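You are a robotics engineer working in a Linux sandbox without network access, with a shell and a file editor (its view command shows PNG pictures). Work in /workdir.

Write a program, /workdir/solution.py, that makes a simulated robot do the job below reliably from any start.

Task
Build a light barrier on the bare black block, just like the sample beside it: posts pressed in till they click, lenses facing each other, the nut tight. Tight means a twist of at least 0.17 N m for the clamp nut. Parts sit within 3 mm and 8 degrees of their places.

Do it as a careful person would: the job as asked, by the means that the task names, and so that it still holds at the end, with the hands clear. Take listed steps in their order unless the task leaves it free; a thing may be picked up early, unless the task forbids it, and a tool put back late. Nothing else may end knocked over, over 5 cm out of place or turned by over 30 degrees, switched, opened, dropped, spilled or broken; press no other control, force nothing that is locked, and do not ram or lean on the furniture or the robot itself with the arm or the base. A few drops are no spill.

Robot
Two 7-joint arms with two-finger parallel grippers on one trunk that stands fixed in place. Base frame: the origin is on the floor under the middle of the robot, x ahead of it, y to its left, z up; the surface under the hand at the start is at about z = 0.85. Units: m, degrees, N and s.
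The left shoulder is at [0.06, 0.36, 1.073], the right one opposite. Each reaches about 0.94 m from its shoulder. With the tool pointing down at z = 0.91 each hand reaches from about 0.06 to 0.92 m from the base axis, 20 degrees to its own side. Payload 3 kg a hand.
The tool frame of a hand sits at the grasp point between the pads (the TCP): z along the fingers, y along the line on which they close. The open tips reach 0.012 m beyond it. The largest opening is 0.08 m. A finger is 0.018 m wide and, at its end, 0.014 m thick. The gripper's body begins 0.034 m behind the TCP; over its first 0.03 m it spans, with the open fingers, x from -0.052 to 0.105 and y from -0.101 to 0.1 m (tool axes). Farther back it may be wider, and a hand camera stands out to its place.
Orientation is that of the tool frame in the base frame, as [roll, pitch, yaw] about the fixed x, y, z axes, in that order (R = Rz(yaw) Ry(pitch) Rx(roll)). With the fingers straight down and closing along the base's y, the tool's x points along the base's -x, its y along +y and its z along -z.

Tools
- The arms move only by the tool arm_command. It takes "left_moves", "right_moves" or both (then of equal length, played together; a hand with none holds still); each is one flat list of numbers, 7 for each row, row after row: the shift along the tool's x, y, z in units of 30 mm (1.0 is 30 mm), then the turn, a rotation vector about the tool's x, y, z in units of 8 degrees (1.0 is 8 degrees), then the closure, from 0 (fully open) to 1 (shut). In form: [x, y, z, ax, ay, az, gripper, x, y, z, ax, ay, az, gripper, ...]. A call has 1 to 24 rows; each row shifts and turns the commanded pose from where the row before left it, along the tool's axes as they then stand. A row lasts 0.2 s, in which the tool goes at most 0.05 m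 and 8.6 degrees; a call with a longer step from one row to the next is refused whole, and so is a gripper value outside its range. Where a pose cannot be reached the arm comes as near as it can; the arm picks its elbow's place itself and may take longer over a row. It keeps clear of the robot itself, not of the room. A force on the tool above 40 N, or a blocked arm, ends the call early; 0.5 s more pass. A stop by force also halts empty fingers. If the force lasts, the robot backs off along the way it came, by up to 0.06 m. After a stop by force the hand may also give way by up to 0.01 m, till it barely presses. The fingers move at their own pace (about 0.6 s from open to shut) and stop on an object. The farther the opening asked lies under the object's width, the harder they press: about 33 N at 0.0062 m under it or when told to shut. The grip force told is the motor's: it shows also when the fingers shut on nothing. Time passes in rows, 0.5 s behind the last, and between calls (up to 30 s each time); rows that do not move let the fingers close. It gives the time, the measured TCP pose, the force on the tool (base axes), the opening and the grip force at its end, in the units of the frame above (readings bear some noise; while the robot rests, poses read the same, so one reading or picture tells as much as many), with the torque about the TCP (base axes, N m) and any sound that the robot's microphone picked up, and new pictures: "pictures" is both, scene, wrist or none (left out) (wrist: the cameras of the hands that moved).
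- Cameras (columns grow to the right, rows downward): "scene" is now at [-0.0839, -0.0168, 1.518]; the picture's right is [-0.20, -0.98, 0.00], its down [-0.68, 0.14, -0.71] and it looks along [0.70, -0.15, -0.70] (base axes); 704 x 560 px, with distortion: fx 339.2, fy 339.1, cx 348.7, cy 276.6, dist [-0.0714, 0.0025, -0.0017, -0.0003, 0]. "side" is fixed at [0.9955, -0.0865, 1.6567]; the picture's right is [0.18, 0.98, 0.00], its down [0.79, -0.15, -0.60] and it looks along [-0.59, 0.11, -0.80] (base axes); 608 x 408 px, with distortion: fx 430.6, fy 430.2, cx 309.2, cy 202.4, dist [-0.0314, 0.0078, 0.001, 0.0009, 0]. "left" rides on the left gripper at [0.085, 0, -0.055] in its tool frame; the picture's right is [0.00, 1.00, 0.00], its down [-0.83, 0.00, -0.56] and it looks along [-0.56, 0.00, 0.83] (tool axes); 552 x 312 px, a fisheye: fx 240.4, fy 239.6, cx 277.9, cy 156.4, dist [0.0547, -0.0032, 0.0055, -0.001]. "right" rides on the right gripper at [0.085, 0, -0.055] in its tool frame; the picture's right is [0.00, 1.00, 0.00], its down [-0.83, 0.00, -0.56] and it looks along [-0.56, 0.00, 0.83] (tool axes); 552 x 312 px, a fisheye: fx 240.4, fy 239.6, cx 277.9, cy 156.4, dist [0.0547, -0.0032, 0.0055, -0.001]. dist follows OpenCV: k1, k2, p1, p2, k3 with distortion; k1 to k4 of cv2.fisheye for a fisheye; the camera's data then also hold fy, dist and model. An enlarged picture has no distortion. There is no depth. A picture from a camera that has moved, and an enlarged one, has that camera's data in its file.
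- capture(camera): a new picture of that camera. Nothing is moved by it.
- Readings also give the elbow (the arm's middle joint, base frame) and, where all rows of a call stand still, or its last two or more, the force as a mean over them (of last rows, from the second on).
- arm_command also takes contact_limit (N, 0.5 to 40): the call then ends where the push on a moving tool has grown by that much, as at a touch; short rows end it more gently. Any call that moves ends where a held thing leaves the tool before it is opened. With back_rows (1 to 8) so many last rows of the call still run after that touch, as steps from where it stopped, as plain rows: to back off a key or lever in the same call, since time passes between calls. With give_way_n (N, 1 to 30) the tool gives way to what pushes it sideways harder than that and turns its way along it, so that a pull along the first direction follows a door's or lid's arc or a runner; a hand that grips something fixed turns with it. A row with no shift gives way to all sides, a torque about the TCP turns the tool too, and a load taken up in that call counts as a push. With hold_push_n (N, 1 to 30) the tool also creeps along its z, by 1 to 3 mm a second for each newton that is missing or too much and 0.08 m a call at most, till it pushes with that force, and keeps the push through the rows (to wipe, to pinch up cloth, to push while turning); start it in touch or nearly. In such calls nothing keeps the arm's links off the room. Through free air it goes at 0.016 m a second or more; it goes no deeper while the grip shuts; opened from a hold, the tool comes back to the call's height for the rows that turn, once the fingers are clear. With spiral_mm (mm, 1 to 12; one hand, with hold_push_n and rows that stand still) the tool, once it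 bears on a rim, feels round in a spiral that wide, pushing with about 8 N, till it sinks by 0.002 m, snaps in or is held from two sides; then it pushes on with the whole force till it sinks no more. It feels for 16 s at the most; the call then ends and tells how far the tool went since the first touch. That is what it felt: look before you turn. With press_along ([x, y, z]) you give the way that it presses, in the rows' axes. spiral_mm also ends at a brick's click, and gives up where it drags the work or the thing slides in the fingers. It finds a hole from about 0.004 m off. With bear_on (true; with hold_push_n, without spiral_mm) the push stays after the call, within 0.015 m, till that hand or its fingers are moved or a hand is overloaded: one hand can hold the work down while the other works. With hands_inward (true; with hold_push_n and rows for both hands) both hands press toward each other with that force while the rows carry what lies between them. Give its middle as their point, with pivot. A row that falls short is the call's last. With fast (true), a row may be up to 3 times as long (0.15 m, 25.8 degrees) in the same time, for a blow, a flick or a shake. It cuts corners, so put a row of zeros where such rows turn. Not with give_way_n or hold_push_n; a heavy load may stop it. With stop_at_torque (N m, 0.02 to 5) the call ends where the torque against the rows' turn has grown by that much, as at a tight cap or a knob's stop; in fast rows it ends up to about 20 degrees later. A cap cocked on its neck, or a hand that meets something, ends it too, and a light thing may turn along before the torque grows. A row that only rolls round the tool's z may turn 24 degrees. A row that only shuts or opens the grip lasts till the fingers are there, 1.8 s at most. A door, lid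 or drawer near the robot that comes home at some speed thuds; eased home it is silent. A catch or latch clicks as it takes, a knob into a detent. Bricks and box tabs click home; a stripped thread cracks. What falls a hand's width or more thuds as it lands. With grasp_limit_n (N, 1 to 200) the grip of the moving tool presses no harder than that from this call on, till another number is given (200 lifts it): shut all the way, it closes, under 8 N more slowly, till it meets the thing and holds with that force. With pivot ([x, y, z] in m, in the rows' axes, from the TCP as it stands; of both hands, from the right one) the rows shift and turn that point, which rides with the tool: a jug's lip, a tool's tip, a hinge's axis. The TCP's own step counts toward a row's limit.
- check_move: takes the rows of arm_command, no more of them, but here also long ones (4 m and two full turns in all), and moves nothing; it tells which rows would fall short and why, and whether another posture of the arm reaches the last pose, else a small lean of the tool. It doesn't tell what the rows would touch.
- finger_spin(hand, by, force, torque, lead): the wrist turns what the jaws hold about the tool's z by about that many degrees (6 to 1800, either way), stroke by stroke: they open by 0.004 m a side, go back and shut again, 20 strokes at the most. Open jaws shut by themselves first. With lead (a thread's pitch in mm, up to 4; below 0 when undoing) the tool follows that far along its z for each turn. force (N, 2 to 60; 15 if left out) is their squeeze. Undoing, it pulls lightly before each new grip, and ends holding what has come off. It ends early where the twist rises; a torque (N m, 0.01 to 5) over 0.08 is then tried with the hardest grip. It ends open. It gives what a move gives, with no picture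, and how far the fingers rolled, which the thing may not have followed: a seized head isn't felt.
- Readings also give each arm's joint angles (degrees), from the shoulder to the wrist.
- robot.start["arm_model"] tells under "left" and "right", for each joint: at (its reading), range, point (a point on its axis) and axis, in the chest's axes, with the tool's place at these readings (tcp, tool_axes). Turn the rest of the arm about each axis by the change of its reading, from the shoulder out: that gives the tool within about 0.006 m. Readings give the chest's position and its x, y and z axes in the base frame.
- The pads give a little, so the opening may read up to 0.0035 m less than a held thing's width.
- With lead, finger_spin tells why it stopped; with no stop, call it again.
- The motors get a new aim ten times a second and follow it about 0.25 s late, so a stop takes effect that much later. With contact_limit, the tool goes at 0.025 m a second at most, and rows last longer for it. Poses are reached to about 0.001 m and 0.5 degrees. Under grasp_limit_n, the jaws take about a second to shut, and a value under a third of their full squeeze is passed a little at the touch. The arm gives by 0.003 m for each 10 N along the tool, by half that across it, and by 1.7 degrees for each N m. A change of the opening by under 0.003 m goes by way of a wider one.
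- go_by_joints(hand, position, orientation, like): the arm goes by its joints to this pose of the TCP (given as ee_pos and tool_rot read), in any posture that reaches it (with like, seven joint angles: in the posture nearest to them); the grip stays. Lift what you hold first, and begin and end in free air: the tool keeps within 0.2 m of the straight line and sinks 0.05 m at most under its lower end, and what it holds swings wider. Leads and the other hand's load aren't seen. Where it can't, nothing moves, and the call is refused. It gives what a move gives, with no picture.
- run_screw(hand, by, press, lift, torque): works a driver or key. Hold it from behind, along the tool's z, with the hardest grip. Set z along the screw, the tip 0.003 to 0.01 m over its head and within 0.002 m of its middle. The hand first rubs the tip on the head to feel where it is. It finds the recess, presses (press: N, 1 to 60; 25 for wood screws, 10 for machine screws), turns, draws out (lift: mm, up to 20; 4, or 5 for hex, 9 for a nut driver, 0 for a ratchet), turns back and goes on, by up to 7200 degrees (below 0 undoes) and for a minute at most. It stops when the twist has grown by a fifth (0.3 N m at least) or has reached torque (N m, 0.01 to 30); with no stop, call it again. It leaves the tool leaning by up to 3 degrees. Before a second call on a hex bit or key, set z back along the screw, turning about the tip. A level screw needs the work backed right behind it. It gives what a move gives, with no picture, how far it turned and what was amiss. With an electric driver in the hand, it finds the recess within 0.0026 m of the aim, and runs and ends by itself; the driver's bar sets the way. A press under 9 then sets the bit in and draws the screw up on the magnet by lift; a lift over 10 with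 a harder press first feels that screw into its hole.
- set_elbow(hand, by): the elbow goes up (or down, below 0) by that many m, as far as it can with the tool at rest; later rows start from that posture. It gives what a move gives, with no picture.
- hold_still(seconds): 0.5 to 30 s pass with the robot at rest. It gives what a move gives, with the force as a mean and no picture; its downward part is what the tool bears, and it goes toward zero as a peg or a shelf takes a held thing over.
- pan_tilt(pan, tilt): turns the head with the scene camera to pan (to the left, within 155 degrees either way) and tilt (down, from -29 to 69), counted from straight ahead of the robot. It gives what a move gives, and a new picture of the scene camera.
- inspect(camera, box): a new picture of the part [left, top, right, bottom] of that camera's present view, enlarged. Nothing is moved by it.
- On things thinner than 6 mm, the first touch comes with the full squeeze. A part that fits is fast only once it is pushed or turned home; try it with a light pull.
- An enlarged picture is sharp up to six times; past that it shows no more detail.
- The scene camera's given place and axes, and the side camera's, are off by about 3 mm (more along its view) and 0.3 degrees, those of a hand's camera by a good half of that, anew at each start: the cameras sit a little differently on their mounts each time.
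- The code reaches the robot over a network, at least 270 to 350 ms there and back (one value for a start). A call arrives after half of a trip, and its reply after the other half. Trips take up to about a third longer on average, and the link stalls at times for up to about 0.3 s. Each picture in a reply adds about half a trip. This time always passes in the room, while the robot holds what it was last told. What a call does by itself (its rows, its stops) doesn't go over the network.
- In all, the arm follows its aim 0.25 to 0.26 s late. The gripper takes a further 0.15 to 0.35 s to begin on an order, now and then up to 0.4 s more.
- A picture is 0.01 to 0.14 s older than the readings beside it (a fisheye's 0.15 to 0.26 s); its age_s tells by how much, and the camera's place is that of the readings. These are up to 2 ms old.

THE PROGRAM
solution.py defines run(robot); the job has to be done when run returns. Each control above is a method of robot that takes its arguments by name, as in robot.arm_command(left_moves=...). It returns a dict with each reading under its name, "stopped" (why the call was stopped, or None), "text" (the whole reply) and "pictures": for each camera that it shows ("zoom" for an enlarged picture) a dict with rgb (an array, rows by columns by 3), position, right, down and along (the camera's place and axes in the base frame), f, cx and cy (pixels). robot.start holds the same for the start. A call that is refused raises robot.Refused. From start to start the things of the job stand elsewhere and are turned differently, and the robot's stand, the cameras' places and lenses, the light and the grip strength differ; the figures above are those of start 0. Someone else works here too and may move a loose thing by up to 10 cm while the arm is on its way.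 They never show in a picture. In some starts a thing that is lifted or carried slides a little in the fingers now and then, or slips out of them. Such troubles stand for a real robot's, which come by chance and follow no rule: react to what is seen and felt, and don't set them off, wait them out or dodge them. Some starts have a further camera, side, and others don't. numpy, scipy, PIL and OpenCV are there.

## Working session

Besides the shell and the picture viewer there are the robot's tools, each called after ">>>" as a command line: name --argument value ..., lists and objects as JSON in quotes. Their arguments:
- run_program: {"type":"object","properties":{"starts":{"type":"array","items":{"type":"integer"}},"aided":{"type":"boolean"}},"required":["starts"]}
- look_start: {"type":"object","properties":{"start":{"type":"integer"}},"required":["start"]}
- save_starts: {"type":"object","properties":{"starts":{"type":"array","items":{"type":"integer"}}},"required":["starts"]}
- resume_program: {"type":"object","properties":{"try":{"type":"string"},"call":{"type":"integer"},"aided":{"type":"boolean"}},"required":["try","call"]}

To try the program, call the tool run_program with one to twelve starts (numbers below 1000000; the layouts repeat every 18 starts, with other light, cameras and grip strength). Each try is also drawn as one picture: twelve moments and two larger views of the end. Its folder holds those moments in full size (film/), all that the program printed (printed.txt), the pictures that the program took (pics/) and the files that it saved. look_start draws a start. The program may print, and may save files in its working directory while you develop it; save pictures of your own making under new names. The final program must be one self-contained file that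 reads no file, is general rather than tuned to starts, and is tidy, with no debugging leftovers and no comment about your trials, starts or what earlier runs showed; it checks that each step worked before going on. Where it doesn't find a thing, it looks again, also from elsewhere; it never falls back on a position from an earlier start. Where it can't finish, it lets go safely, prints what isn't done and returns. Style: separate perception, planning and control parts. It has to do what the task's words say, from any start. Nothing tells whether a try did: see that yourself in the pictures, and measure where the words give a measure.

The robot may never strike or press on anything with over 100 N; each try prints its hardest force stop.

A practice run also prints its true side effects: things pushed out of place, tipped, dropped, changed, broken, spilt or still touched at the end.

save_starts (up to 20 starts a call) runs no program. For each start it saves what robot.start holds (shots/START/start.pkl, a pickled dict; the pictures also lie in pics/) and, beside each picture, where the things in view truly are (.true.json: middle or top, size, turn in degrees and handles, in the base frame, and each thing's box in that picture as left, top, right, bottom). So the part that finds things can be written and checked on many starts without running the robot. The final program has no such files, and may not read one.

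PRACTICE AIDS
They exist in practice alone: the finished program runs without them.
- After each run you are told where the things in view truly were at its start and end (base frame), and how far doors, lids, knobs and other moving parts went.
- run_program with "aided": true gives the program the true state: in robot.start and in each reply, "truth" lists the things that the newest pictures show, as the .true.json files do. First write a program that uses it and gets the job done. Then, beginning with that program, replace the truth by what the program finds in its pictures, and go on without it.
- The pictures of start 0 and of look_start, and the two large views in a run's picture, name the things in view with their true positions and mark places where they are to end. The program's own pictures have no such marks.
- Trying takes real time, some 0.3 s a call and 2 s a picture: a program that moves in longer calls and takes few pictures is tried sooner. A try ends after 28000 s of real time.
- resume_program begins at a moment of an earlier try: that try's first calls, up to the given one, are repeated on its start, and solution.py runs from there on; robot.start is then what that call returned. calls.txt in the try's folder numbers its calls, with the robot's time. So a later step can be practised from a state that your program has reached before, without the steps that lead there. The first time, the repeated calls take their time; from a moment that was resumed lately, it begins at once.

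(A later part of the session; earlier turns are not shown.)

```bash
cd /workdir && sed -n '/#8[0-9] /,$p' runs/020_start3/log.txt | cut -c1-170 | grep -v "PRINT\|can_reach" | awk 'NR<32 || NR>58'; cd dev; python3 rec.py 020_start3 pic 4 96 101 103 108 117 122 124 127
```

```text
 152.0 #82 locate_part brass n2 0.93 tilt 0
 152.0 #82 examine_part brass face 0 tilt 0 err [-0.   0.3  0.4] -1.0
 152.0 #82 plan_step clamp nut right cost 2.6 lean 0 tilt 0 at [ 0.  0. 15.] 
 157.8 #85 fit_part brass [-0.  -0.2  0.  -0.  -0.   0. ] 0.82 err [-0.   0.2  0.4] -1.0
 160.5 #87 fit_part brass [-0.1 -0.  -0.  -0.  -0.  -0. ] 0.82 err [-0.2  0.2  0.4] -1.0
 163.6 #89 pick done
 167.8 #91     {} stopped in row 7 (right hand): the held thing left the tool; the commanded pose is now the measured one []
 167.8 #91 TROUBLE insert the clamp nut slipped out of the fingers
 181.2 #99 survey red[ 734.4 -112.4] blue[ 668.6 -197. ] brass[461.7 -42.6]
 188.8 #103 locate_part brass n2 0.80 tilt 2
 188.8 #103 examine_part brass face 5 tilt 180 err [ 0.5 -0.1  0.4] -6.2 tilt 180
 188.8 #103 plan_step clamp nut right cost 28.0 lean 22 tilt 55 at [ 4.   0.  -2.5] RELAY
 219.3 #106 fit_part brass [-1.1  0.3 -0.   0.  -0.  -0. ] 0.60 err [-0.6  0.2  0.4] -6.2 tilt 180
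 222.2 #108 fit_part brass [-0.3  0.1  0.  -0.   0.   0. ] 0.72 err [-0.9  0.3  0.4] -6.2 tilt 180
 229.5 #114 pick done
 235.2 #117 fit_held brass [-0.3  0.3  0.3  0.   0.2 -0.2] 0.83 err [-0.4  0.4 -0.4] 6.3 tilt 103
 235.2 #117 examine_load w21.9 true-off [-0.3  0.8 -0. ] 6.1 tilt 103
 240.6 #120 set_down done
 249.0 #124 locate_part brass n2 0.57 tilt 12
 257.3 #127 locate_part brass n3 0.47 tilt 170
 257.3 #127 examine_part brass face 0 tilt 10 err [ 1.4 -0.4 -3.1] -6.2 tilt 90
 257.3 #127 plan_step clamp nut right cost 2.8 lean 0 tilt 0 at [ 0.  0. 15.] 
 261.0 #129 TROUBLE pick the right arm cannot take the clamp nut that way
 268.7 #133 locate_part brass n2 0.55 tilt 129
 276.9 #136 locate_part brass n3 0.51 tilt 7
 276.9 #136 examine_part brass face 0 tilt 7 err [ 1.8 -0.5 -2.7] 2.5 tilt 90
 276.9 #136 plan_step clamp nut right cost 2.8 lean 0 tilt 0 at [ 0.  0. 15.] 
 285.8 #139 TROUBLE pick the right arm cannot take the clamp nut that way
 294.5 #143 locate_part brass n2 0.53 tilt 49
 302.6 #146 locate_part brass n3 0.51 tilt 171
 302.6 #146 examine_part brass face 0 tilt 9 err [ 1.5 -0.5 -2.9] 1.3 tilt 90
 426.2 #199 fit_part brass [ 0.   0.6 -0.  -0.  -0.   0. ] 0.43 err [ 2.3 -1.3 -3. ] 2.4 tilt 90
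 432.3 #204 pick done
 436.9 #207 fit_block [ 0.   0.7 -0.  -0.   0.  -0. ] 1.00 n34 err [ 0.3 -0.3  0. ] 0.5
 436.9 #208 fit_held brass [-0.4 -0.1 -0.3 -0.  -1.3  0. ] 0.36 err [ 2.9 -1.7 -1.8] 4.9 tilt 79
 436.9 #208 examine_load w22.9 true-off [ 2.7 -1.1 -2.1] 4.9 tilt 79
 439.7 #210 fit_held brass [ 0.7  0.1  0.8 -0.   0.3 -0. ] 0.45 err [ 3.8 -3.2 -3.5] 5.7 tilt 79
 439.7 #210 examine_load w22.9 true-off [ 2.7 -1.6 -3. ] 4.9 tilt 79
 458.9 #212 press (6, 2) snap False z 69.3
 458.9 #213 fit_held brass [ 1.2  0.1  1.  -0.   0.4 -0. ] 0.48 err [ 3.8 -2.6 -3. ] 0.4 tilt 82
 458.9 #213 examine_load w22.9 true-off [ 3.  -1.5 -2.3] -0.4 tilt 82
 462.6 #216 fit_block [ 0.1 -0.2 -0.   0.   0.  -0. ] 0.98 n50 err [ 0.3 -0.1  0. ] 0.6
 462.6 #217 fit_held brass [ 2.7 -0.1  2.2  0.   2.4  0. ] 0.48 err [ 3.8 -3.4 -3.2] -1.4 tilt 82
 462.6 #217 examine_load w22.8 true-off [ 2.9 -1.5 -2.1] -4.5 tilt 82
 465.8 #218     {'contact_limit': 8} stopped in row 4 (left hand): the force on the tool changed by as much as was asked; the commanded pose now lies on the row's line, a
 465.8 #219 fit_held brass [ 2.   0.2  3.2 -0.   1.8 -0. ] 0.45 err [ 3.9 -4.9 -4.4] -1.3 tilt 82
 465.8 #219 examine_load w22.8 true-off [ 2.3 -2.4 -2.4] -4.5 tilt 82
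 485.2 #221 press (6, 2) snap False z 70.0
 485.2 #222 fit_held brass [ 3.2  0.2  2.1 -0.   2.3 -0. ] 0.52 err [ 3.9 -3.9 -3.5] -2.0 tilt 83
 485.2 #222 examine_load w22.7 true-off [ 3.9 -3.9 -3.5] -2.0 tilt 83
 489.6 #225 fit_block [-0.   0.1  0.   0.   0.   0. ] 1.00 n67 err [ 0.3 -0.2  0. ] 0.6
 489.6 #226 fit_held brass [ 0.5 -0.1 -0.5  0.   0.2  0. ] 0.57 err [ 2.3 -1.6 -3.7] 4.5 tilt 102
 489.6 #226 examine_load w22.7 true-off [ 2.5 -1.8 -4.4] 4.5 tilt 102
 492.4 #228 fit_held brass [ 0.1  0.2 -0.2 -0.  -0.2 -0.1] 0.58 err [ 3.2 -1.8 -4.7] 4.5 tilt 102
 492.4 #228 examine_load w22.7 true-off [ 3.  -1.9 -4.9] 4.5 tilt 102
 510.8 #232     {'hold_push_n': 6, 'spiral_mm': 4} stopped in row 5 (left hand): it sank and bears again, or is held from two sides; the commanded pose is now the measure
 510.8 #232 press (6, 4) snap False z 63.1
 510.8 #233 fit_held brass [ 0.9  0.1  1.2 -0.   1.3 -0. ] 0.52 err [ 3.4 -2.5 -6.8] -6.7 tilt 96
 510.8 #233 examine_load w22.5 true-off [ 3.4 -2.5 -6.8] -6.7 tilt 96
 514.6 #236 fit_part brass [0. 0. 0. 0. 0. 0.] 0.00 err [377.7  79.9 858.4] -3.4 tilt 101
 514.6 #236 height_above brass inf err [377.7  79.9 858.4] -3.4 tilt 101
 514.6 #236 TROUBLE insert the clamp nut is not seen in its seat
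 526.1 #243 survey red[ 734.4 -112.4] blue[ 668.6 -197. ] brass[708.3 220.4]
 534.5 #247 locate_part brass n2 0.17 tilt 108
 540.5 #249 locate_part brass n3 0.17 tilt 77
 545.0 #251 locate_part brass n3 0.17 tilt 106
 555.1 #255 locate_part brass n3 0.21 tilt 80
 561.6 #257 locate_part brass n3 0.21 tilt 79
 565.7 #259 locate_part brass n3 0.23 tilt 99
 571.6 #261 locate_part brass n3 0.19 tilt 105
 576.1 #263 locate_part brass n3 0.18 tilt 111
 576.1 #263 TROUBLE examine_part the clamp nut does not show clearly
```

View /workdir/pics/a.png

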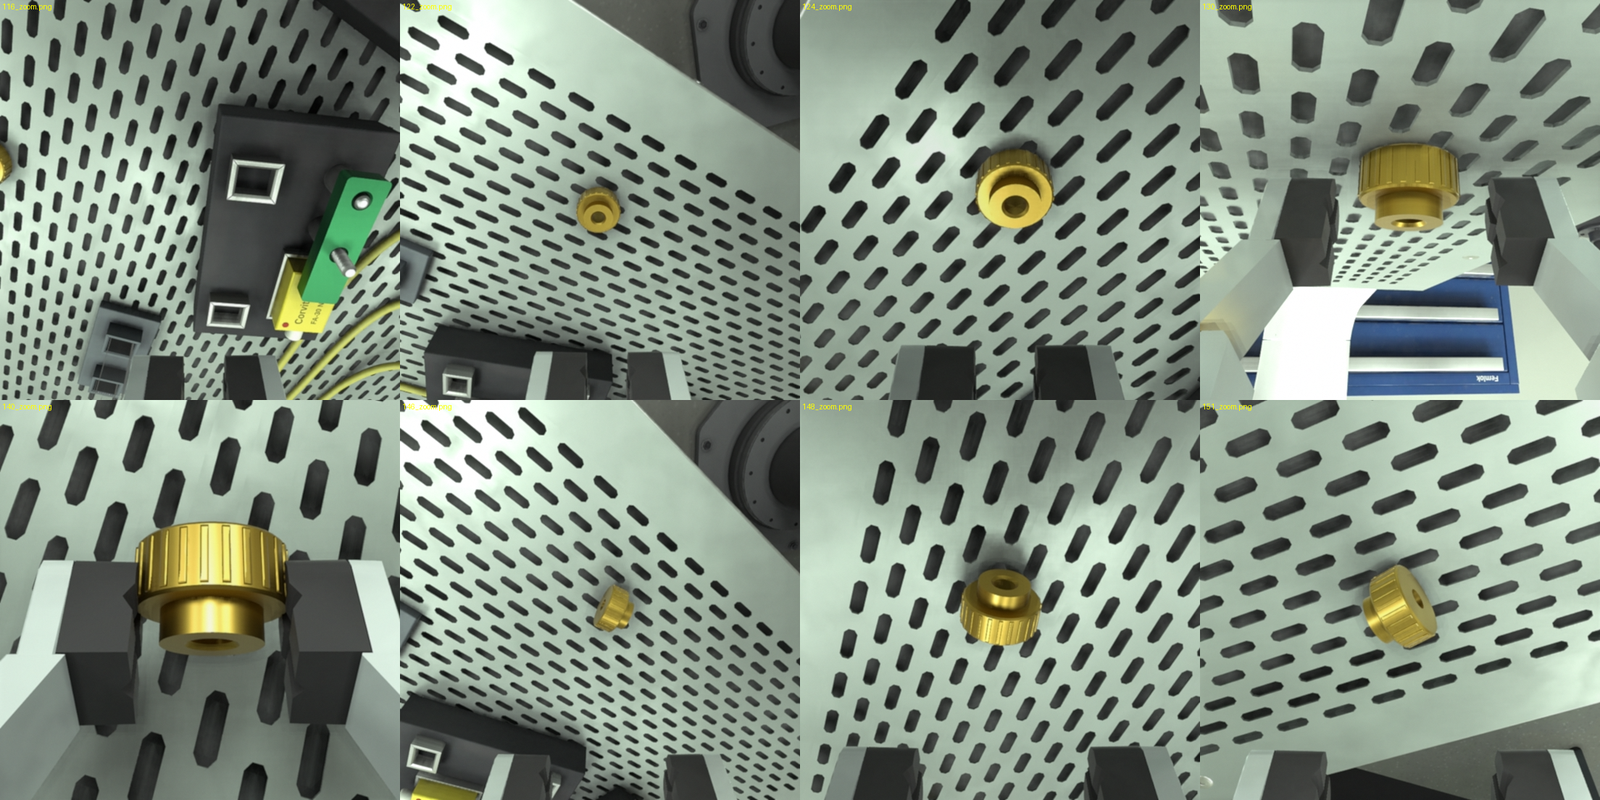

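```bash
cd /workdir && ls && wc -l src/* && cat mk.sh && cat src/a_kit.py
```

```text
dev
mk.sh
old
pics
runs
shots
solution.py
src
start0
   230 src/a_kit.py
   696 src/b_see.py
   533 src/c_plan.py
   120 src/d_control.py
   558 src/e_job.py
  2137 total
#!/bin/sh
cd /workdir; cat src/a_kit.py src/b_see.py src/c_plan.py src/d_control.py src/e_job.py > solution.py
[ "$1" = dev ] && cat dev/wrap.py >> solution.py
python3 -m py_compile solution.py && wc -l solution.py; rm -rf __pycache__
"""Builds the light barrier on the bare block after the sample beside it.

The file has five parts: the drawing of the kit, perception, planning, control and the job.
Lengths are in mm and angles in degrees; only the calls to the robot use metres.
"""
import contextlib
import copy
import functools
import itertools
from dataclasses import dataclass, field, replace

import cv2
import numpy as np
from numpy.linalg import inv, norm
from scipy.ndimage import map_coordinates
from scipy.spatial.transform import Rotation


class Trouble(Exception):
    """A step did not work."""


class NoView(Trouble):
    """A hand cannot get to where it would see a place."""


# ======================================================================================
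# Geometry and the drawing of the kit
# ======================================================================================

def frame(x=0.0, y=0.0, z=0.0, yaw=0.0, pitch=0.0, roll=0.0):
    """A pose as a 4 x 4 matrix."""
    pose = np.eye(4)
    if yaw or pitch or roll:
        pose[:3, :3] = Rotation.from_euler('xyz', [roll, pitch, yaw], degrees=True).as_matrix()
    pose[:3, 3] = x, y, z
    return pose


def frames(places, rotations):
    """Many poses at once."""
    poses = np.tile(np.eye(4), (len(places), 1, 1))
    poses[:, :3, :3], poses[:, :3, 3] = rotations.as_matrix(), places
    return poses


def carry(pose, points):
    """Points given in the frame `pose`, as seen from outside it."""
    return np.asarray(points, float) @ pose[:3, :3].T + pose[:3, 3]


def wrap(angle, period=360.0):
    return (angle + period / 2) % period - period / 2


def yaw_of(pose):
    return np.degrees(np.arctan2(pose[1, 0], pose[0, 0]))


def apart(one, other):
    """The distance between the origins of two poses."""
    return norm(one[:3, 3] - other[:3, 3])


def tilt_of(pose):
    """How far a pose's z is from straight up."""
    return np.degrees(np.arccos(np.clip(pose[2, 2], -1, 1)))


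def twist(one, other):
    """The angle between two poses."""
    return np.degrees(Rotation.from_matrix(one[:3, :3].T @ other[:3, :3]).magnitude())


def nearest(pose, others):
    """Of several poses, the one that is turned most like this one."""
    return min(others, key=lambda other: twist(pose, other))


def raised(pose, height):
    return frame(z=height) @ pose


def around(point, radius):
    """The square of the table round a point, as the ranges of x and y."""
    return tuple((at - radius, at + radius) for at in point[:2])


def grid(xs, ys, zs):
    return np.array(list(itertools.product(xs, ys, zs)), float)


def column(x, y, top, length, width, bottom=0.0):
    """An upright box, as its (low, high) corners."""
    return np.array([(x - length / 2, y - width / 2, bottom), (x + length / 2, y + width / 2, top)])


def corners_of(box):
    return grid(*zip(*box))


def edges_of(box):
    return np.array([(one, other) for one, other in itertools.combinations(corners_of(box), 2)
                     if (one != other).sum() == 1])


def bevelled(size, bevel):
    """The corners of a bevelled box that stands on its origin."""
    signs = grid((-1, 1), (-1, 1), (-1, 1))
    half = np.array(size) / 2
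    faces = [signs * (half - np.array(bevel) * (np.arange(3) != axis)) for axis in range(3)]
    return np.concatenate(faces) + [0, 0, half[2]]


def ring(x, y, z, radius, count=24):
    angles = np.linspace(0, 2 * np.pi, count, endpoint=False)
    return np.stack([x + radius * np.cos(angles), y + radius * np.sin(angles), np.full(count, z)], 1)


TABLE = 850.0

# The six ways to lay a box down. The first is upright, the last upside down.
FACES = (frame(), frame(roll=90), frame(roll=-90), frame(pitch=90), frame(pitch=-90), frame(roll=180))


def face_of(pose):
    """The number of the face that is most nearly underneath."""
    return int(np.argmax([face[2, :3] @ pose[2, :3] for face in FACES]))


@dataclass(frozen=True, eq=False)
class Part:
    """A loose part. Its origin is the middle of its underside."""
    name: str
    colour: str
    corners: np.ndarray     # of its body
    period: float           # its outline repeats after this turn
    core: tuple             # the point that the pads should have between them
    nose: np.ndarray        # the corners of a lens, a gland, a hub or a tenon
    marks: tuple = ()       # (pose, radius) of round spots that stand out from a face; z points out of it

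    def hull(self):
        return np.concatenate([self.corners, self.nose])

    def box(self):
        return np.array([self.hull.min(0), self.hull.max(0)])

    def centre(self):
        """The middle of its body."""
        return (self.corners.min(0) + self.corners.max(0)) / 2

    def middle(self, pose):
        return carry(pose, self.centre)

    def resting(self, pose):
        """This pose, moved up or down till the part touches the table."""
        return raised(pose, TABLE - carry(pose, self.hull)[:, 2].min())

    def laid(self, turn, spot=(0, 0), yaw=0):
        """The pose of the part, turned by `turn` and then by `yaw`, on a spot of the table."""
        return self.resting(frame(*spot[:2], 0, yaw) @ turn @ frame(*-self.centre))

    def levelled(self, pose):
        """The nearest pose in which the part lies flat on the table."""
        face = FACES[face_of(pose)]
        turn = pose @ inv(face)
        yaw = np.degrees(np.arctan2(turn[1, 0] - turn[0, 1], turn[0, 0] + turn[1, 1]))
        return self.laid(face, self.middle(pose), yaw)

    def settled(self, pose):
        """A measured pose, made exact if the part lies flat on the table or on the block."""
        if self.period < 90:    # it is round, so let its y be level
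            pose = pose @ frame(yaw=np.degrees(np.arctan2(pose[2, 1], pose[2, 0])))
        flats = [raised(self.levelled(pose), level) for level in (0, BLOCK[1, 2])]
        return next((flat for flat in flats if twist(flat, pose) < 6 and apart(flat, pose) < 3), pose)

    def look_alikes(self, pose):
        """The poses in which its body has the same outline."""
        turns = range(0, 360, self.period) if self.period >= 90 else (0,)
        return [pose @ frame(*self.centre, yaw=turn, roll=flip) @ frame(*-self.centre)
                for flip in (0, 180) for turn in turns]


def head(name, colour):
    return Part(name, colour, bevelled((16, 16, 20), (0.6, 0.6, 0.7)), 90, (0, 0, 12),
                corners_of(column(11.5, 0, 18, 7, 8, 10)), ((frame(8, 0, 14, pitch=90), 4), (frame(roll=180), 4)))


AMPLIFIER = Part('amplifier', 'yellow', bevelled((40, 27, 18), (1, 1, 1)), 180, (0, 0, 9),
                 corners_of(column(-24.5, 0, 13, 9, 8, 5)),
                 ((frame(-15.5, 8.5, 18), 1.7), (frame(-20, 0, 9, pitch=-90), 4)))
STRAP = Part('clamp strap', 'green', bevelled((63, 18, 9), (1.5, 1.5, 0)), 180, (0, 0, 4.5),
             np.zeros((0, 3)), ((frame(22.5, 0, 9), 4), (frame(22.5, 0, 0, roll=180), 4)))
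NUT = Part('clamp nut', 'brass', np.concatenate([ring(0, 0, 5, 11.8), ring(0, 0, 14.7, 11.8)]), 15, (0, 0, 9),
           ring(0, 0, 0, 7), ((frame(z=15), 3.4), (frame(roll=180), 3.4)))
POST = Part('post', 'clear', corners_of(column(0, 0, 52, 12, 16)), 180, (0, 0, 30),
            corners_of(column(0, 0, 61, 8, 8, 52)))
HEADS = SENDER, RECEIVER = head('sender head', 'red'), head('receiver head', 'blue')
COLOURED_PARTS = (AMPLIFIER, STRAP, NUT, SENDER, RECEIVER)

WORK_AREA = ((190, 960), (-370, 430))
KIT_REACH = 400             # how far from the block a loose part may lie
BLOCK = column(0, 0, 28, 130, 80)
POCKET, STUD, PIN = (-20, -18), (17, -18), (43, -18)
SOCKETS = ((-40, 22), (40, 22))
COLLAR_TOP = 46
RIMS = ((*POCKET, 34, 45.9, 32.85), (*SOCKETS[0], 37, 18.5, 22.5), (*SOCKETS[1], 37, 18.5, 22.5))
BLOCK_FITTINGS = [column(*shape, 28) for shape in (
    *RIMS, (*STUD, COLLAR_TOP, 12, 12), (*PIN, COLLAR_TOP, 12, 12), (*STUD, 68, 6, 6), (*PIN, 57, 6, 6))]
HOLDER = column(0, 0, 8, 90, 44)
HOLDER_SEATS = (frame(-24, 0, 8), frame(24, 0, 8))
HOLDER_RIMS = [(*seat[:2, 3], 20, 20, 24) for seat in HOLDER_SEATS]
HOLDER_FITTINGS = [column(*rim, 8) for rim in HOLDER_RIMS]

# Where the parts belong, in the block's frame. A lens points along its head's x.
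AMPLIFIER_SEAT = frame(*POCKET, 28)
STRAP_SEAT = frame(20.5, -18, COLLAR_TOP)
NUT_SEAT = frame(*STUD, 55)
POST_SEATS = tuple(frame(*socket, 28) for socket in SOCKETS)
HEAD_SEATS = (frame(*SOCKETS[0], 80), frame(*SOCKETS[1], 80, yaw=180))
CLAMP = ((AMPLIFIER, AMPLIFIER_SEAT), (STRAP, STRAP_SEAT), (NUT, NUT_SEAT))

# How far each part sinks from where it begins to engage. The nut then still has its thread before it.
ENTRY = {AMPLIFIER: 6, STRAP: 22, NUT: 7, POST: 9, SENDER: 9, RECEIVER: 9}
THREAD_LENGTH = 6
NUT_WIDTH = 23.6
NUT_GRIP = 18               # the tool's height above the nut's seat at which the fingertips pass over the pin
```

```bash
cd /workdir && sed -n 1,420p src/b_see.py
```

```text
# ======================================================================================
# Perception
# ======================================================================================

# For each colour: its hue, the spread of that hue, and the mix of red, green and blue
# that sets it off against the table, the block and the other parts.
COLOURS = {
    'red': (0, 18, (1, -1, 0)),
    'blue': (224, 16, (-0.5, -0.5, 1)),
    'green': (143, 18, (-1, 1, 0)),
    'yellow': (46, 17, (1, 0, -1)),
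    'brass': (44, 17, (1, 0, -1)),
}


def table_colour(rgb):
    """The colour of the table, which is the bright, dull stuff that fills most pictures."""
    pixels = rgb[::3, ::3].reshape(-1, 3).astype(np.float32)
    pixels = pixels[(pixels.min(1) > 0.55 * pixels.max(1)) & (pixels.max(1) < 252)]
    if len(pixels) < 100:
        return np.full(3, 200.0)
    light = pixels.mean(1)
    low, high = np.percentile(light, [72, 92])
    return np.median(pixels[(light >= low) & (light <= high)], 0)


class Picture:
    """An enlarged picture, scaled so that the table is white, with its camera's pose."""

    def __init__(self, data, camera, white):
        self.rgb = data['rgb'].astype(np.float32) / np.float32(white)
        self.camera = camera
        self.focal = data['f']
        self.middle = np.array([data['cx'], data['cy']])
        self.shape = self.rgb.shape[:2]
        self.hsv = cv2.cvtColor(cv2.GaussianBlur(self.rgb, (0, 0), 0.7), cv2.COLOR_RGB2HSV)
        self.hidden = np.zeros(self.shape, np.uint8)    # where things stand in the way of a fit
        self._tones = {}

    @property
    def eye(self):
        return self.camera[:3, 3]

    def pixels(self, points):
        """The pixels of points that are given in the camera's frame."""
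        return self.middle + self.focal * points[..., :2] / np.maximum(points[..., 2:], 5.0)

    def project(self, points):
        return self.pixels(carry(inv(self.camera), points))

    def on_level(self, pixel, height):
        """The point at this height that the pixel shows."""
        ray = self.camera[:3, :3] @ np.append((np.asarray(pixel) - self.middle) / self.focal, 1)
        return self.eye + ray * (height - self.eye[2]) / min(ray[2], -1e-3)

    def scale(self, point):
        """Pixels to the millimetre at this point."""
        return self.focal / max(carry(inv(self.camera), point)[2], 5.0)

    def shows(self, pixels, border=3):
        return np.all((pixels > border) & (pixels < np.array(self.shape[::-1]) - 1 - border), -1)

    def tone(self, colour):
        """How strong a colour is, pixel by pixel. 'slate' is the faint blue of the holder."""
        if colour == 'slate':
            return np.clip(5 * cv2.GaussianBlur(self.tone('blue'), (0, 0), 1.0), -0.1, 0.5)
        if colour not in self._tones:
            mix = (1 / 3, 1 / 3, 1 / 3) if colour == 'light' else COLOURS[colour][2]
            self._tones[colour] = cv2.GaussianBlur(self.rgb @ np.float32(mix), (0, 0), 0.8)
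        return self._tones[colour]

    def mask(self, colour):
        hue, spread, _ = COLOURS[colour]
        return ((np.abs(wrap(self.hsv[..., 0] - hue)) < spread) & (self.hsv[..., 1] > 0.24)
                & (self.tone(colour) > 0.11)).astype(np.uint8)

    def cover(self, bodies, margin=0):
        """A mask of what convex bodies, given by their corners, cover in the picture."""
        covered = np.zeros(self.shape, np.uint8)
        for corners in bodies:
            hull = cv2.convexHull(np.clip(self.project(corners), -9999, 9999).astype(np.int32))
            cv2.fillConvexPoly(covered, hull, 1)
            if margin:
                cv2.polylines(covered, [hull], True, 1, int(2 * margin) + 1)
        return covered

    def trace(self, edges, width):
        """A mask of straight edges, given by their ends."""
        traced = np.zeros(self.shape, np.uint8)
        cv2.polylines(traced, np.clip(self.project(edges), -9999, 9999).astype(np.int32), False, 1, int(width))
        return traced

    def mean(self, layer, points):
        """The mean of a layer over those of the points that the picture shows, or None."""
        pixels = self.project(points)
        pixels = pixels[self.shows(pixels, 1)]
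        return float(sample(layer, pixels).mean()) if len(pixels) else None


class Camera:
    """Takes enlarged pictures, and keeps what has been learnt of the camera's errors."""

    def __init__(self, robot, name):
        self.robot, self.name = robot, name
        self.full_view = robot.start['pictures'][name]
        self.whites = []
        self.shift = np.zeros(3)        # from its given place to its true one
        self.correction = np.eye(4)     # of its given pose, in its own frame

    @staticmethod
    def given_pose(data):
        pose = frame(*1000 * np.array(data['position']))
        pose[:3, :3] = Rotation.from_matrix(np.transpose([data['right'], data['down'], data['along']])).as_matrix()
        return pose

    def enlarge(self, low, high, shows_table):
        limits = self.full_view['rgb'].shape[1::-1]
        box = [int(edge) for corner in (low, high) for edge in np.clip(corner, 0, limits)]
        data = self.robot.inspect(camera=self.name, box=box)['pictures']['zoom']
        if shows_table or not self.whites:
            self.whites.append(table_colour(data['rgb']))
        pose = frame(*self.shift) @ self.given_pose(data) @ self.correction
        return Picture(data, pose, np.median(self.whites, 0))

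    def overview(self, area):
        """A picture of an area of the table from a camera that stands still."""
        view = self.full_view
        corners = carry(inv(self.given_pose(view)), grid(*area, (TABLE, TABLE + 60)))
        pixels = view['f'] * corners[:, :2] / corners[:, 2:] + [view['cx'], view['cy']]
        return self.enlarge(pixels.min(0), pixels.max(0), True)

    def close_up(self, point, radius):
        """A picture round a point, given in its own frame, from a hand's fisheye camera."""
        view = self.full_view
        size = np.array(view['rgb'].shape[1::-1])
        aside = max(norm(point[:2]), 1e-6)
        angle = np.arctan2(aside, point[2])
        middle = view['f'] * angle * (1 + 0.05 * angle ** 2) * point[:2] / aside + [view['cx'], view['cy']]
        half = np.clip(view['f'] * np.arctan(radius / norm(point)), 46, size[1] / 2)
        middle = np.clip(middle, half, size - half)
        return self.enlarge(middle - half, middle + half, radius >= 60)


def sample(layer, pixels):
    return map_coordinates(layer, [pixels[..., 1], pixels[..., 0]], np.float32, 1, 'nearest')


def disc(diameter):
    return cv2.getStructuringElement(cv2.MORPH_ELLIPSE, (2 * max(int(diameter / 2), 1) + 1,) * 2)


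# ---- Fitting outlines to edges ---------------------------------------------------------

def along_polygon(corners, spacing, shortest=0.0):
    """Points along a closed polygon, away from its corners, and its directions there."""
    points, directions = [], []
    for start, end in zip(corners, np.roll(corners, -1, 0)):
        length = norm(end - start)
        if length > shortest:
            count = max(int(length / spacing), 1)
            shares = (np.arange(count) + 1) / (count + 1)
            points.append(start + shares[:, None] * (end - start))
            directions.append(np.tile((end - start) / length, (count, 1)))
    return np.concatenate(points), np.concatenate(directions)


def silhouette(corners, spacing=1.5):
    """The outline of a convex body, as a function of its pose in the camera's frame."""
    def outline(seen):
        points = carry(seen, corners)
        flat = (1000 * points[:, :2] / points[:, 2:]).astype(np.float32)
        hull = cv2.convexHull(flat, clockwise=True, returnPoints=False).ravel()
        return along_polygon(corners[hull], spacing, 2.5)
    return outline


def rectangle(x, y, z, length, width):
    return np.array([[x + length / 2 * i, y + width / 2 * j, z] for i, j in ((1, 1), (-1, 1), (-1, -1), (1, -1))])


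def joined(outlines):
    return tuple(map(np.concatenate, zip(*outlines)))


def block_outline(_seen):
    """The outer edges of the white rims and of the steel collars."""
    shapes = [rectangle(*rim) for rim in RIMS] + [ring(*place, COLLAR_TOP, 6.35, 14) for place in (STUD, PIN)]
    return joined(along_polygon(shape, 2.5) for shape in shapes)


def plate_outline(_seen):
    """The top of the holder's plate."""
    length, width, height = HOLDER[1] - HOLDER[0]
    return along_polygon(rectangle(0, 0, height, length - 0.6, width - 0.6), 2)


def holder_outline(seen):
    """The dark holder against the table, and the edges where its rims meet walls that show."""
    plate, plate_directions = silhouette(bevelled(HOLDER[1] - HOLDER[0], (0.5, 0.5, 0.5)), 2)(seen)
    points, directions = joined(along_polygon(rectangle(*rim), 1.5) for rim in HOLDER_RIMS)
    sight = inv(seen)[:3, 3] - points
    shown = np.cross(sight, directions)[:, 2] > 0.12 * norm(sight, axis=1)
    return joined([(plate, -plate_directions), (points[shown], directions[shown])])


def find_edges(picture, colour, points, directions, span):
    """Searches across an outline, given in the camera's frame, for the step into `colour`.

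    Returns the edges' pixels, the normals, which points are in view and which found an edge.
    """
    pixels = picture.pixels(points)
    along = picture.pixels(points + 0.1 * directions) - pixels
    inward = along[:, ::-1] * [1, -1] / np.maximum(norm(along, axis=1, keepdims=True), 1e-9)
    reach = max(span * picture.focal / np.median(points[:, 2]), 1.5)
    offsets = np.arange(-reach - 1.5, reach + 1.51, 0.5)
    profile = sample(picture.tone(colour), pixels[:, None] + offsets[:, None] * inward[:, None])
    steps = profile[:, 4:] - profile[:, :-4]
    strongest = steps.max(1, keepdims=True)
    peaks = (steps[:, 1:-1] >= np.maximum(steps[:, :-2], steps[:, 2:])) & (steps[:, 1:-1] > 0.6 * strongest)
    best = np.where(peaks, np.abs(offsets[3:-3]), np.inf).argmin(1) + 1
    before, peak, after = (steps[np.arange(len(best)), best + i] for i in (-1, 0, 1))
    shift = offsets[2:-2][best] + 0.25 * (before - after) / np.minimum(before - 2 * peak + after, -1e-6)
    in_view = picture.shows(pixels) & (sample(picture.hidden, pixels) < 0.1)
    found = in_view & peaks.any(1) & (peak > 0.035)
    return pixels + np.where(found, shift, 0)[:, None] * inward, inward, in_view, found


@dataclass
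class Fit:
    values: np.ndarray
    matched: int            # outline points that lie on an edge
    share: float            # their share of those in view
    pose: np.ndarray = None


def fit_outline(pictures, colour, outline, seen_as, leeway, spans, hints=None):
    """Finds the values for which `outline`, at the poses seen_as(values, picture), meets the edges.

    `leeway` is how far each value is expected to lie from zero; `spans` are the distances over
    which edges are sought, round by round. With `hints`, a pose for each picture, the first round
    seeks them there.
    """
    leeway = np.array(leeway, float)
    values = np.zeros(len(leeway))
    for span in spans:
        matches, in_view = [], 0
        for index, picture in enumerate(pictures):
            seen = inv(picture.camera) @ hints[index] if hints else seen_as(values, picture)
            points, directions = outline(seen)
            edges, normals, visible, found = find_edges(
                picture, colour, carry(seen, points), directions @ seen[:3, :3].T, span)
            matches.append((picture, points[found], edges[found], normals[found]))
            in_view += visible.sum()

        def misses(trial):
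            gaps = []
            for picture, points, edges, normals in matches:
                placed = carry(seen_as(trial, picture), points)
                gaps.append(((picture.pixels(placed) - edges) * normals).sum(1) * placed[:, 2] / picture.focal)
            return np.concatenate(gaps)

        gaps = misses(values)
        slopes = np.stack([(misses(values + 0.01 * step) - gaps) / 0.01 for step in np.diag(leeway)], 1)
        change = np.zeros(len(leeway))
        for softness in np.array([3, 2, 1.5, 1, 1, 1]) * max(0.12 * span, 0.12):
            weighted = slopes.T / (1 + ((gaps + slopes @ change) / softness) ** 2) / 0.5 ** 2
            change = -np.linalg.solve(weighted @ slopes + np.eye(len(leeway)), weighted @ gaps + values / leeway)
        values, hints = values + change * leeway, None
    tolerance = max(0.4, 0.8 / pictures[0].focal * seen_as(values, pictures[0])[2, 3])
    matched = int((np.abs(misses(values)) < tolerance).sum())
    return Fit(values, matched, matched / max(in_view, 1))


# How far a fit may shift a thing along x, y and z, and turn it about z, y and x.
SLIDING, ANY_WAY = (4, 4, 0.01, 6, 0.01, 0.01), (2, 2, 2, 4, 4, 4)
SCREWING, BETWEEN_PADS = (0.2, 0.2, 4, 0.01, 0.01, 0.01), (2, 0.4, 2, 0.5, 4, 0.5)


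def fit_pose(pictures, colour, outline, guess, pivot, leeway, spans):
    """Fits a thing's pose by shifting and turning the guess in the frame `pivot`."""
    local = inv(pivot) @ guess

    def pose(values):
        return pivot @ frame(*values) @ local

    fit = fit_outline(pictures, colour, outline, lambda values, picture: inv(picture.camera) @ pose(values),
                      leeway, spans)
    fit.pose = pose(np.where(np.array(leeway) > 0.01, fit.values, 0))
    return fit


def fit_block(pictures, guess, spans=(4, 2.5, 1.2, 0.7)):
    return fit_pose(pictures, 'light', block_outline, guess, guess, SLIDING, spans)


def fit_holder(picture, guess):
    rough = fit_pose([picture], 'slate', plate_outline, guess, guess, SLIDING, (6, 4, 2.5, 1.5)).pose
    return fit_pose([picture], 'light', holder_outline, rough, rough, SLIDING, (1.2, 0.7))


def fit_part(pictures, part, guess, leeway=SLIDING, spans=(2.5, 1.2, 0.7)):
    if part is NUT:     # its outline does not tell its turn
        leeway = (*leeway[:3], 0.01, *leeway[4:])
    return fit_pose(pictures, part.colour, silhouette(part.corners), guess, frame(*part.middle(guess)), leeway, spans)


def fit_held(picture, part, tool, guess):
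    """Fits the pose of a part in the fingers, where it can only slide and swing."""
    outline = silhouette(part.hull if part is NUT else part.corners)
    fits = [fit_pose([picture], part.colour, outline, tool @ frame(pitch=swing) @ inv(tool) @ guess,
                     tool, BETWEEN_PADS, (5, 3, 1.5, 0.7)) for swing in (0, -15, 15, -30, 30)]
    return max(fits, key=lambda fit: fit.share + 0.08 * (fit is fits[0]))


def fit_camera_mount(pictures, blocks):
    """How a hand's camera really sits, from views of the block and the pose that each alone gives it.

    The fit's pose is the correction, in the camera's frame.
    """
    def seen_as(values, picture):
        return inv(picture.camera @ frame(*values[:6])) @ blocks[0] @ frame(*values[6:8], yaw=values[8])

    fit = fit_outline(pictures, 'light', block_outline, seen_as,
                      (1.5, 1.5, 1.5, 0.15, 0.15, 0.15, 8, 8, 3), (8, 2, 1, 0.7), blocks)
    fit.pose = frame(*fit.values[:6])
    return fit


# ---- Searching the table for the block, the sample and the holder -----------------------

def search_pattern(picture, groups, area, avoid=()):
    """The pose on the table, within `area`, at which the picture fits a pattern best, and its score.

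    Each group is (layer, points): the layer should be 1 at these points of the thing. The score
    is the geometric mean over the groups. Poses that stand near those in `avoid` are left out.
    """
    step, border = 3.0, 30
    xs, ys = (np.arange(low - border * step, high + border * step, step) for low, high in area)
    plane = np.stack([*np.meshgrid(xs, ys, indexing='ij'), np.zeros((len(xs), len(ys)))], -1)
    flattened = []
    for layer, points in groups:
        pixels = picture.project(plane + [0, 0, TABLE + points[:, 2].mean()])
        flattened.append(sample(layer, pixels) * picture.shows(pixels, 0))
    inner = plane[border:-border, border:-border]
    allowed = np.ones(inner.shape[:2], np.float32)
    for other in avoid:
        allowed *= norm(inner[..., :2] - other[:2, 3], axis=-1) > 55
    best = (-1.0, None)
    for yaw in range(0, 360, 5):
        score = allowed.copy()
        for flat, (_, points) in zip(flattened, groups):
            cells = np.round(carry(frame(yaw=yaw), points)[:, :2] / step).astype(int) + border
            score *= sum(flat[i:i + len(inner), j:j + inner.shape[1]] for i, j in cells) / len(cells) + 0.02
        cell = np.unravel_index(score.argmax(), score.shape)
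        if score[cell] > best[0]:
            best = (score[cell], frame(*inner[cell][:2], TABLE, yaw))
    return best[1], best[0] ** (1 / len(groups))


def area_scale(picture, area):
    return picture.scale([*np.mean(area, 1), TABLE])


def top_points(part, seat):
    x, y, z = part.corners.max(0)
    return carry(seat, grid(np.linspace(-0.6 * x, 0.6 * x, 4), (-y / 2, y / 2), [z]))


def search_block(picture, area, mounted=(), avoid=()):
    """Looks for a black block with white rims that bears the `mounted` (part, seat) pairs."""
    scale = area_scale(picture, area)
    light = picture.tone('light')
    ground = cv2.morphologyEx(light, cv2.MORPH_OPEN, disc(6 * scale))
    ridges = cv2.dilate(np.clip((light - ground) / 0.25, 0, 1), disc(3 * scale))
    black = np.clip((0.62 - cv2.blur(light, disc(3 * scale).shape)) / 0.15, 0, 1)
    bare = np.concatenate([grid(np.linspace(-59, 59, 9), [0, 37], [28]), grid([-59, 59], [-34, -18, 18], [28]),
                           grid([] if mounted else [-20, 0, 20], [20], [28]).reshape(-1, 3),
                           grid([] if mounted else [-30, -10], [-18], [28]).reshape(-1, 3)])
    groups = [(black, bare)] * 2
    for x, y, z, length, width in RIMS[1:] if mounted else RIMS:
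        groups.append((ridges, along_polygon(rectangle(x, y, z, length - 2, width - 2), 5.5)[0]))
    for part, seat in mounted:
        if part is not POST:
            colour = picture.mask('red') | picture.mask('blue') if part in HEADS else picture.mask(part.colour)
            groups.append((cv2.dilate(colour, disc(3 * scale)), top_points(part, seat)))
    return search_pattern(picture, groups, area, avoid)


def locate_block(picture, area, mounted, avoid):
    """Searches for the block and fits it. Its sockets alone look the same from the other side."""
    rough, _ = search_block(picture, area, mounted, avoid)
    turned = rough @ frame(y=2 * SOCKETS[0][1], yaw=180)
    return max((fit_block([picture], pose) for pose in (rough, turned)), key=lambda fit: fit.matched)


def search_sample(picture, area):
    return search_block(picture, area, CLAMP + tuple(zip(HEADS, HEAD_SEATS)))


def read_heads(picture, sample_pose):
    """Which head the sample bears on each post, or None if that does not show."""
    heads = []
    for seat in HEAD_SEATS:
        shares = {head: picture.mean(picture.mask(head.colour), top_points(head, sample_pose @ seat)) or 0
                  for head in HEADS}
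        heads += [head for head, share in shares.items() if share > 0.4]
    return heads if len(heads) == len(set(heads)) == 2 else None


def read_sample(picture, rough):
    """The sample's exact pose and its (part, seat) pairs in the order of building, or None."""
    heads = read_heads(picture, rough)
    if heads is None:
        return None
    fits = [fit_part([picture], head, rough @ seat, spans=(5, 2.5, 1.2, 0.7)) for head, seat in zip(heads, HEAD_SEATS)]
    first, second = (fit.pose[:2, 3] for fit in fits)
    yaw = np.degrees(np.arctan2(*(second - first)[::-1]))
    pose = frame(*(first + second) / 2, TABLE, yaw) @ frame(y=-SOCKETS[0][1])
```

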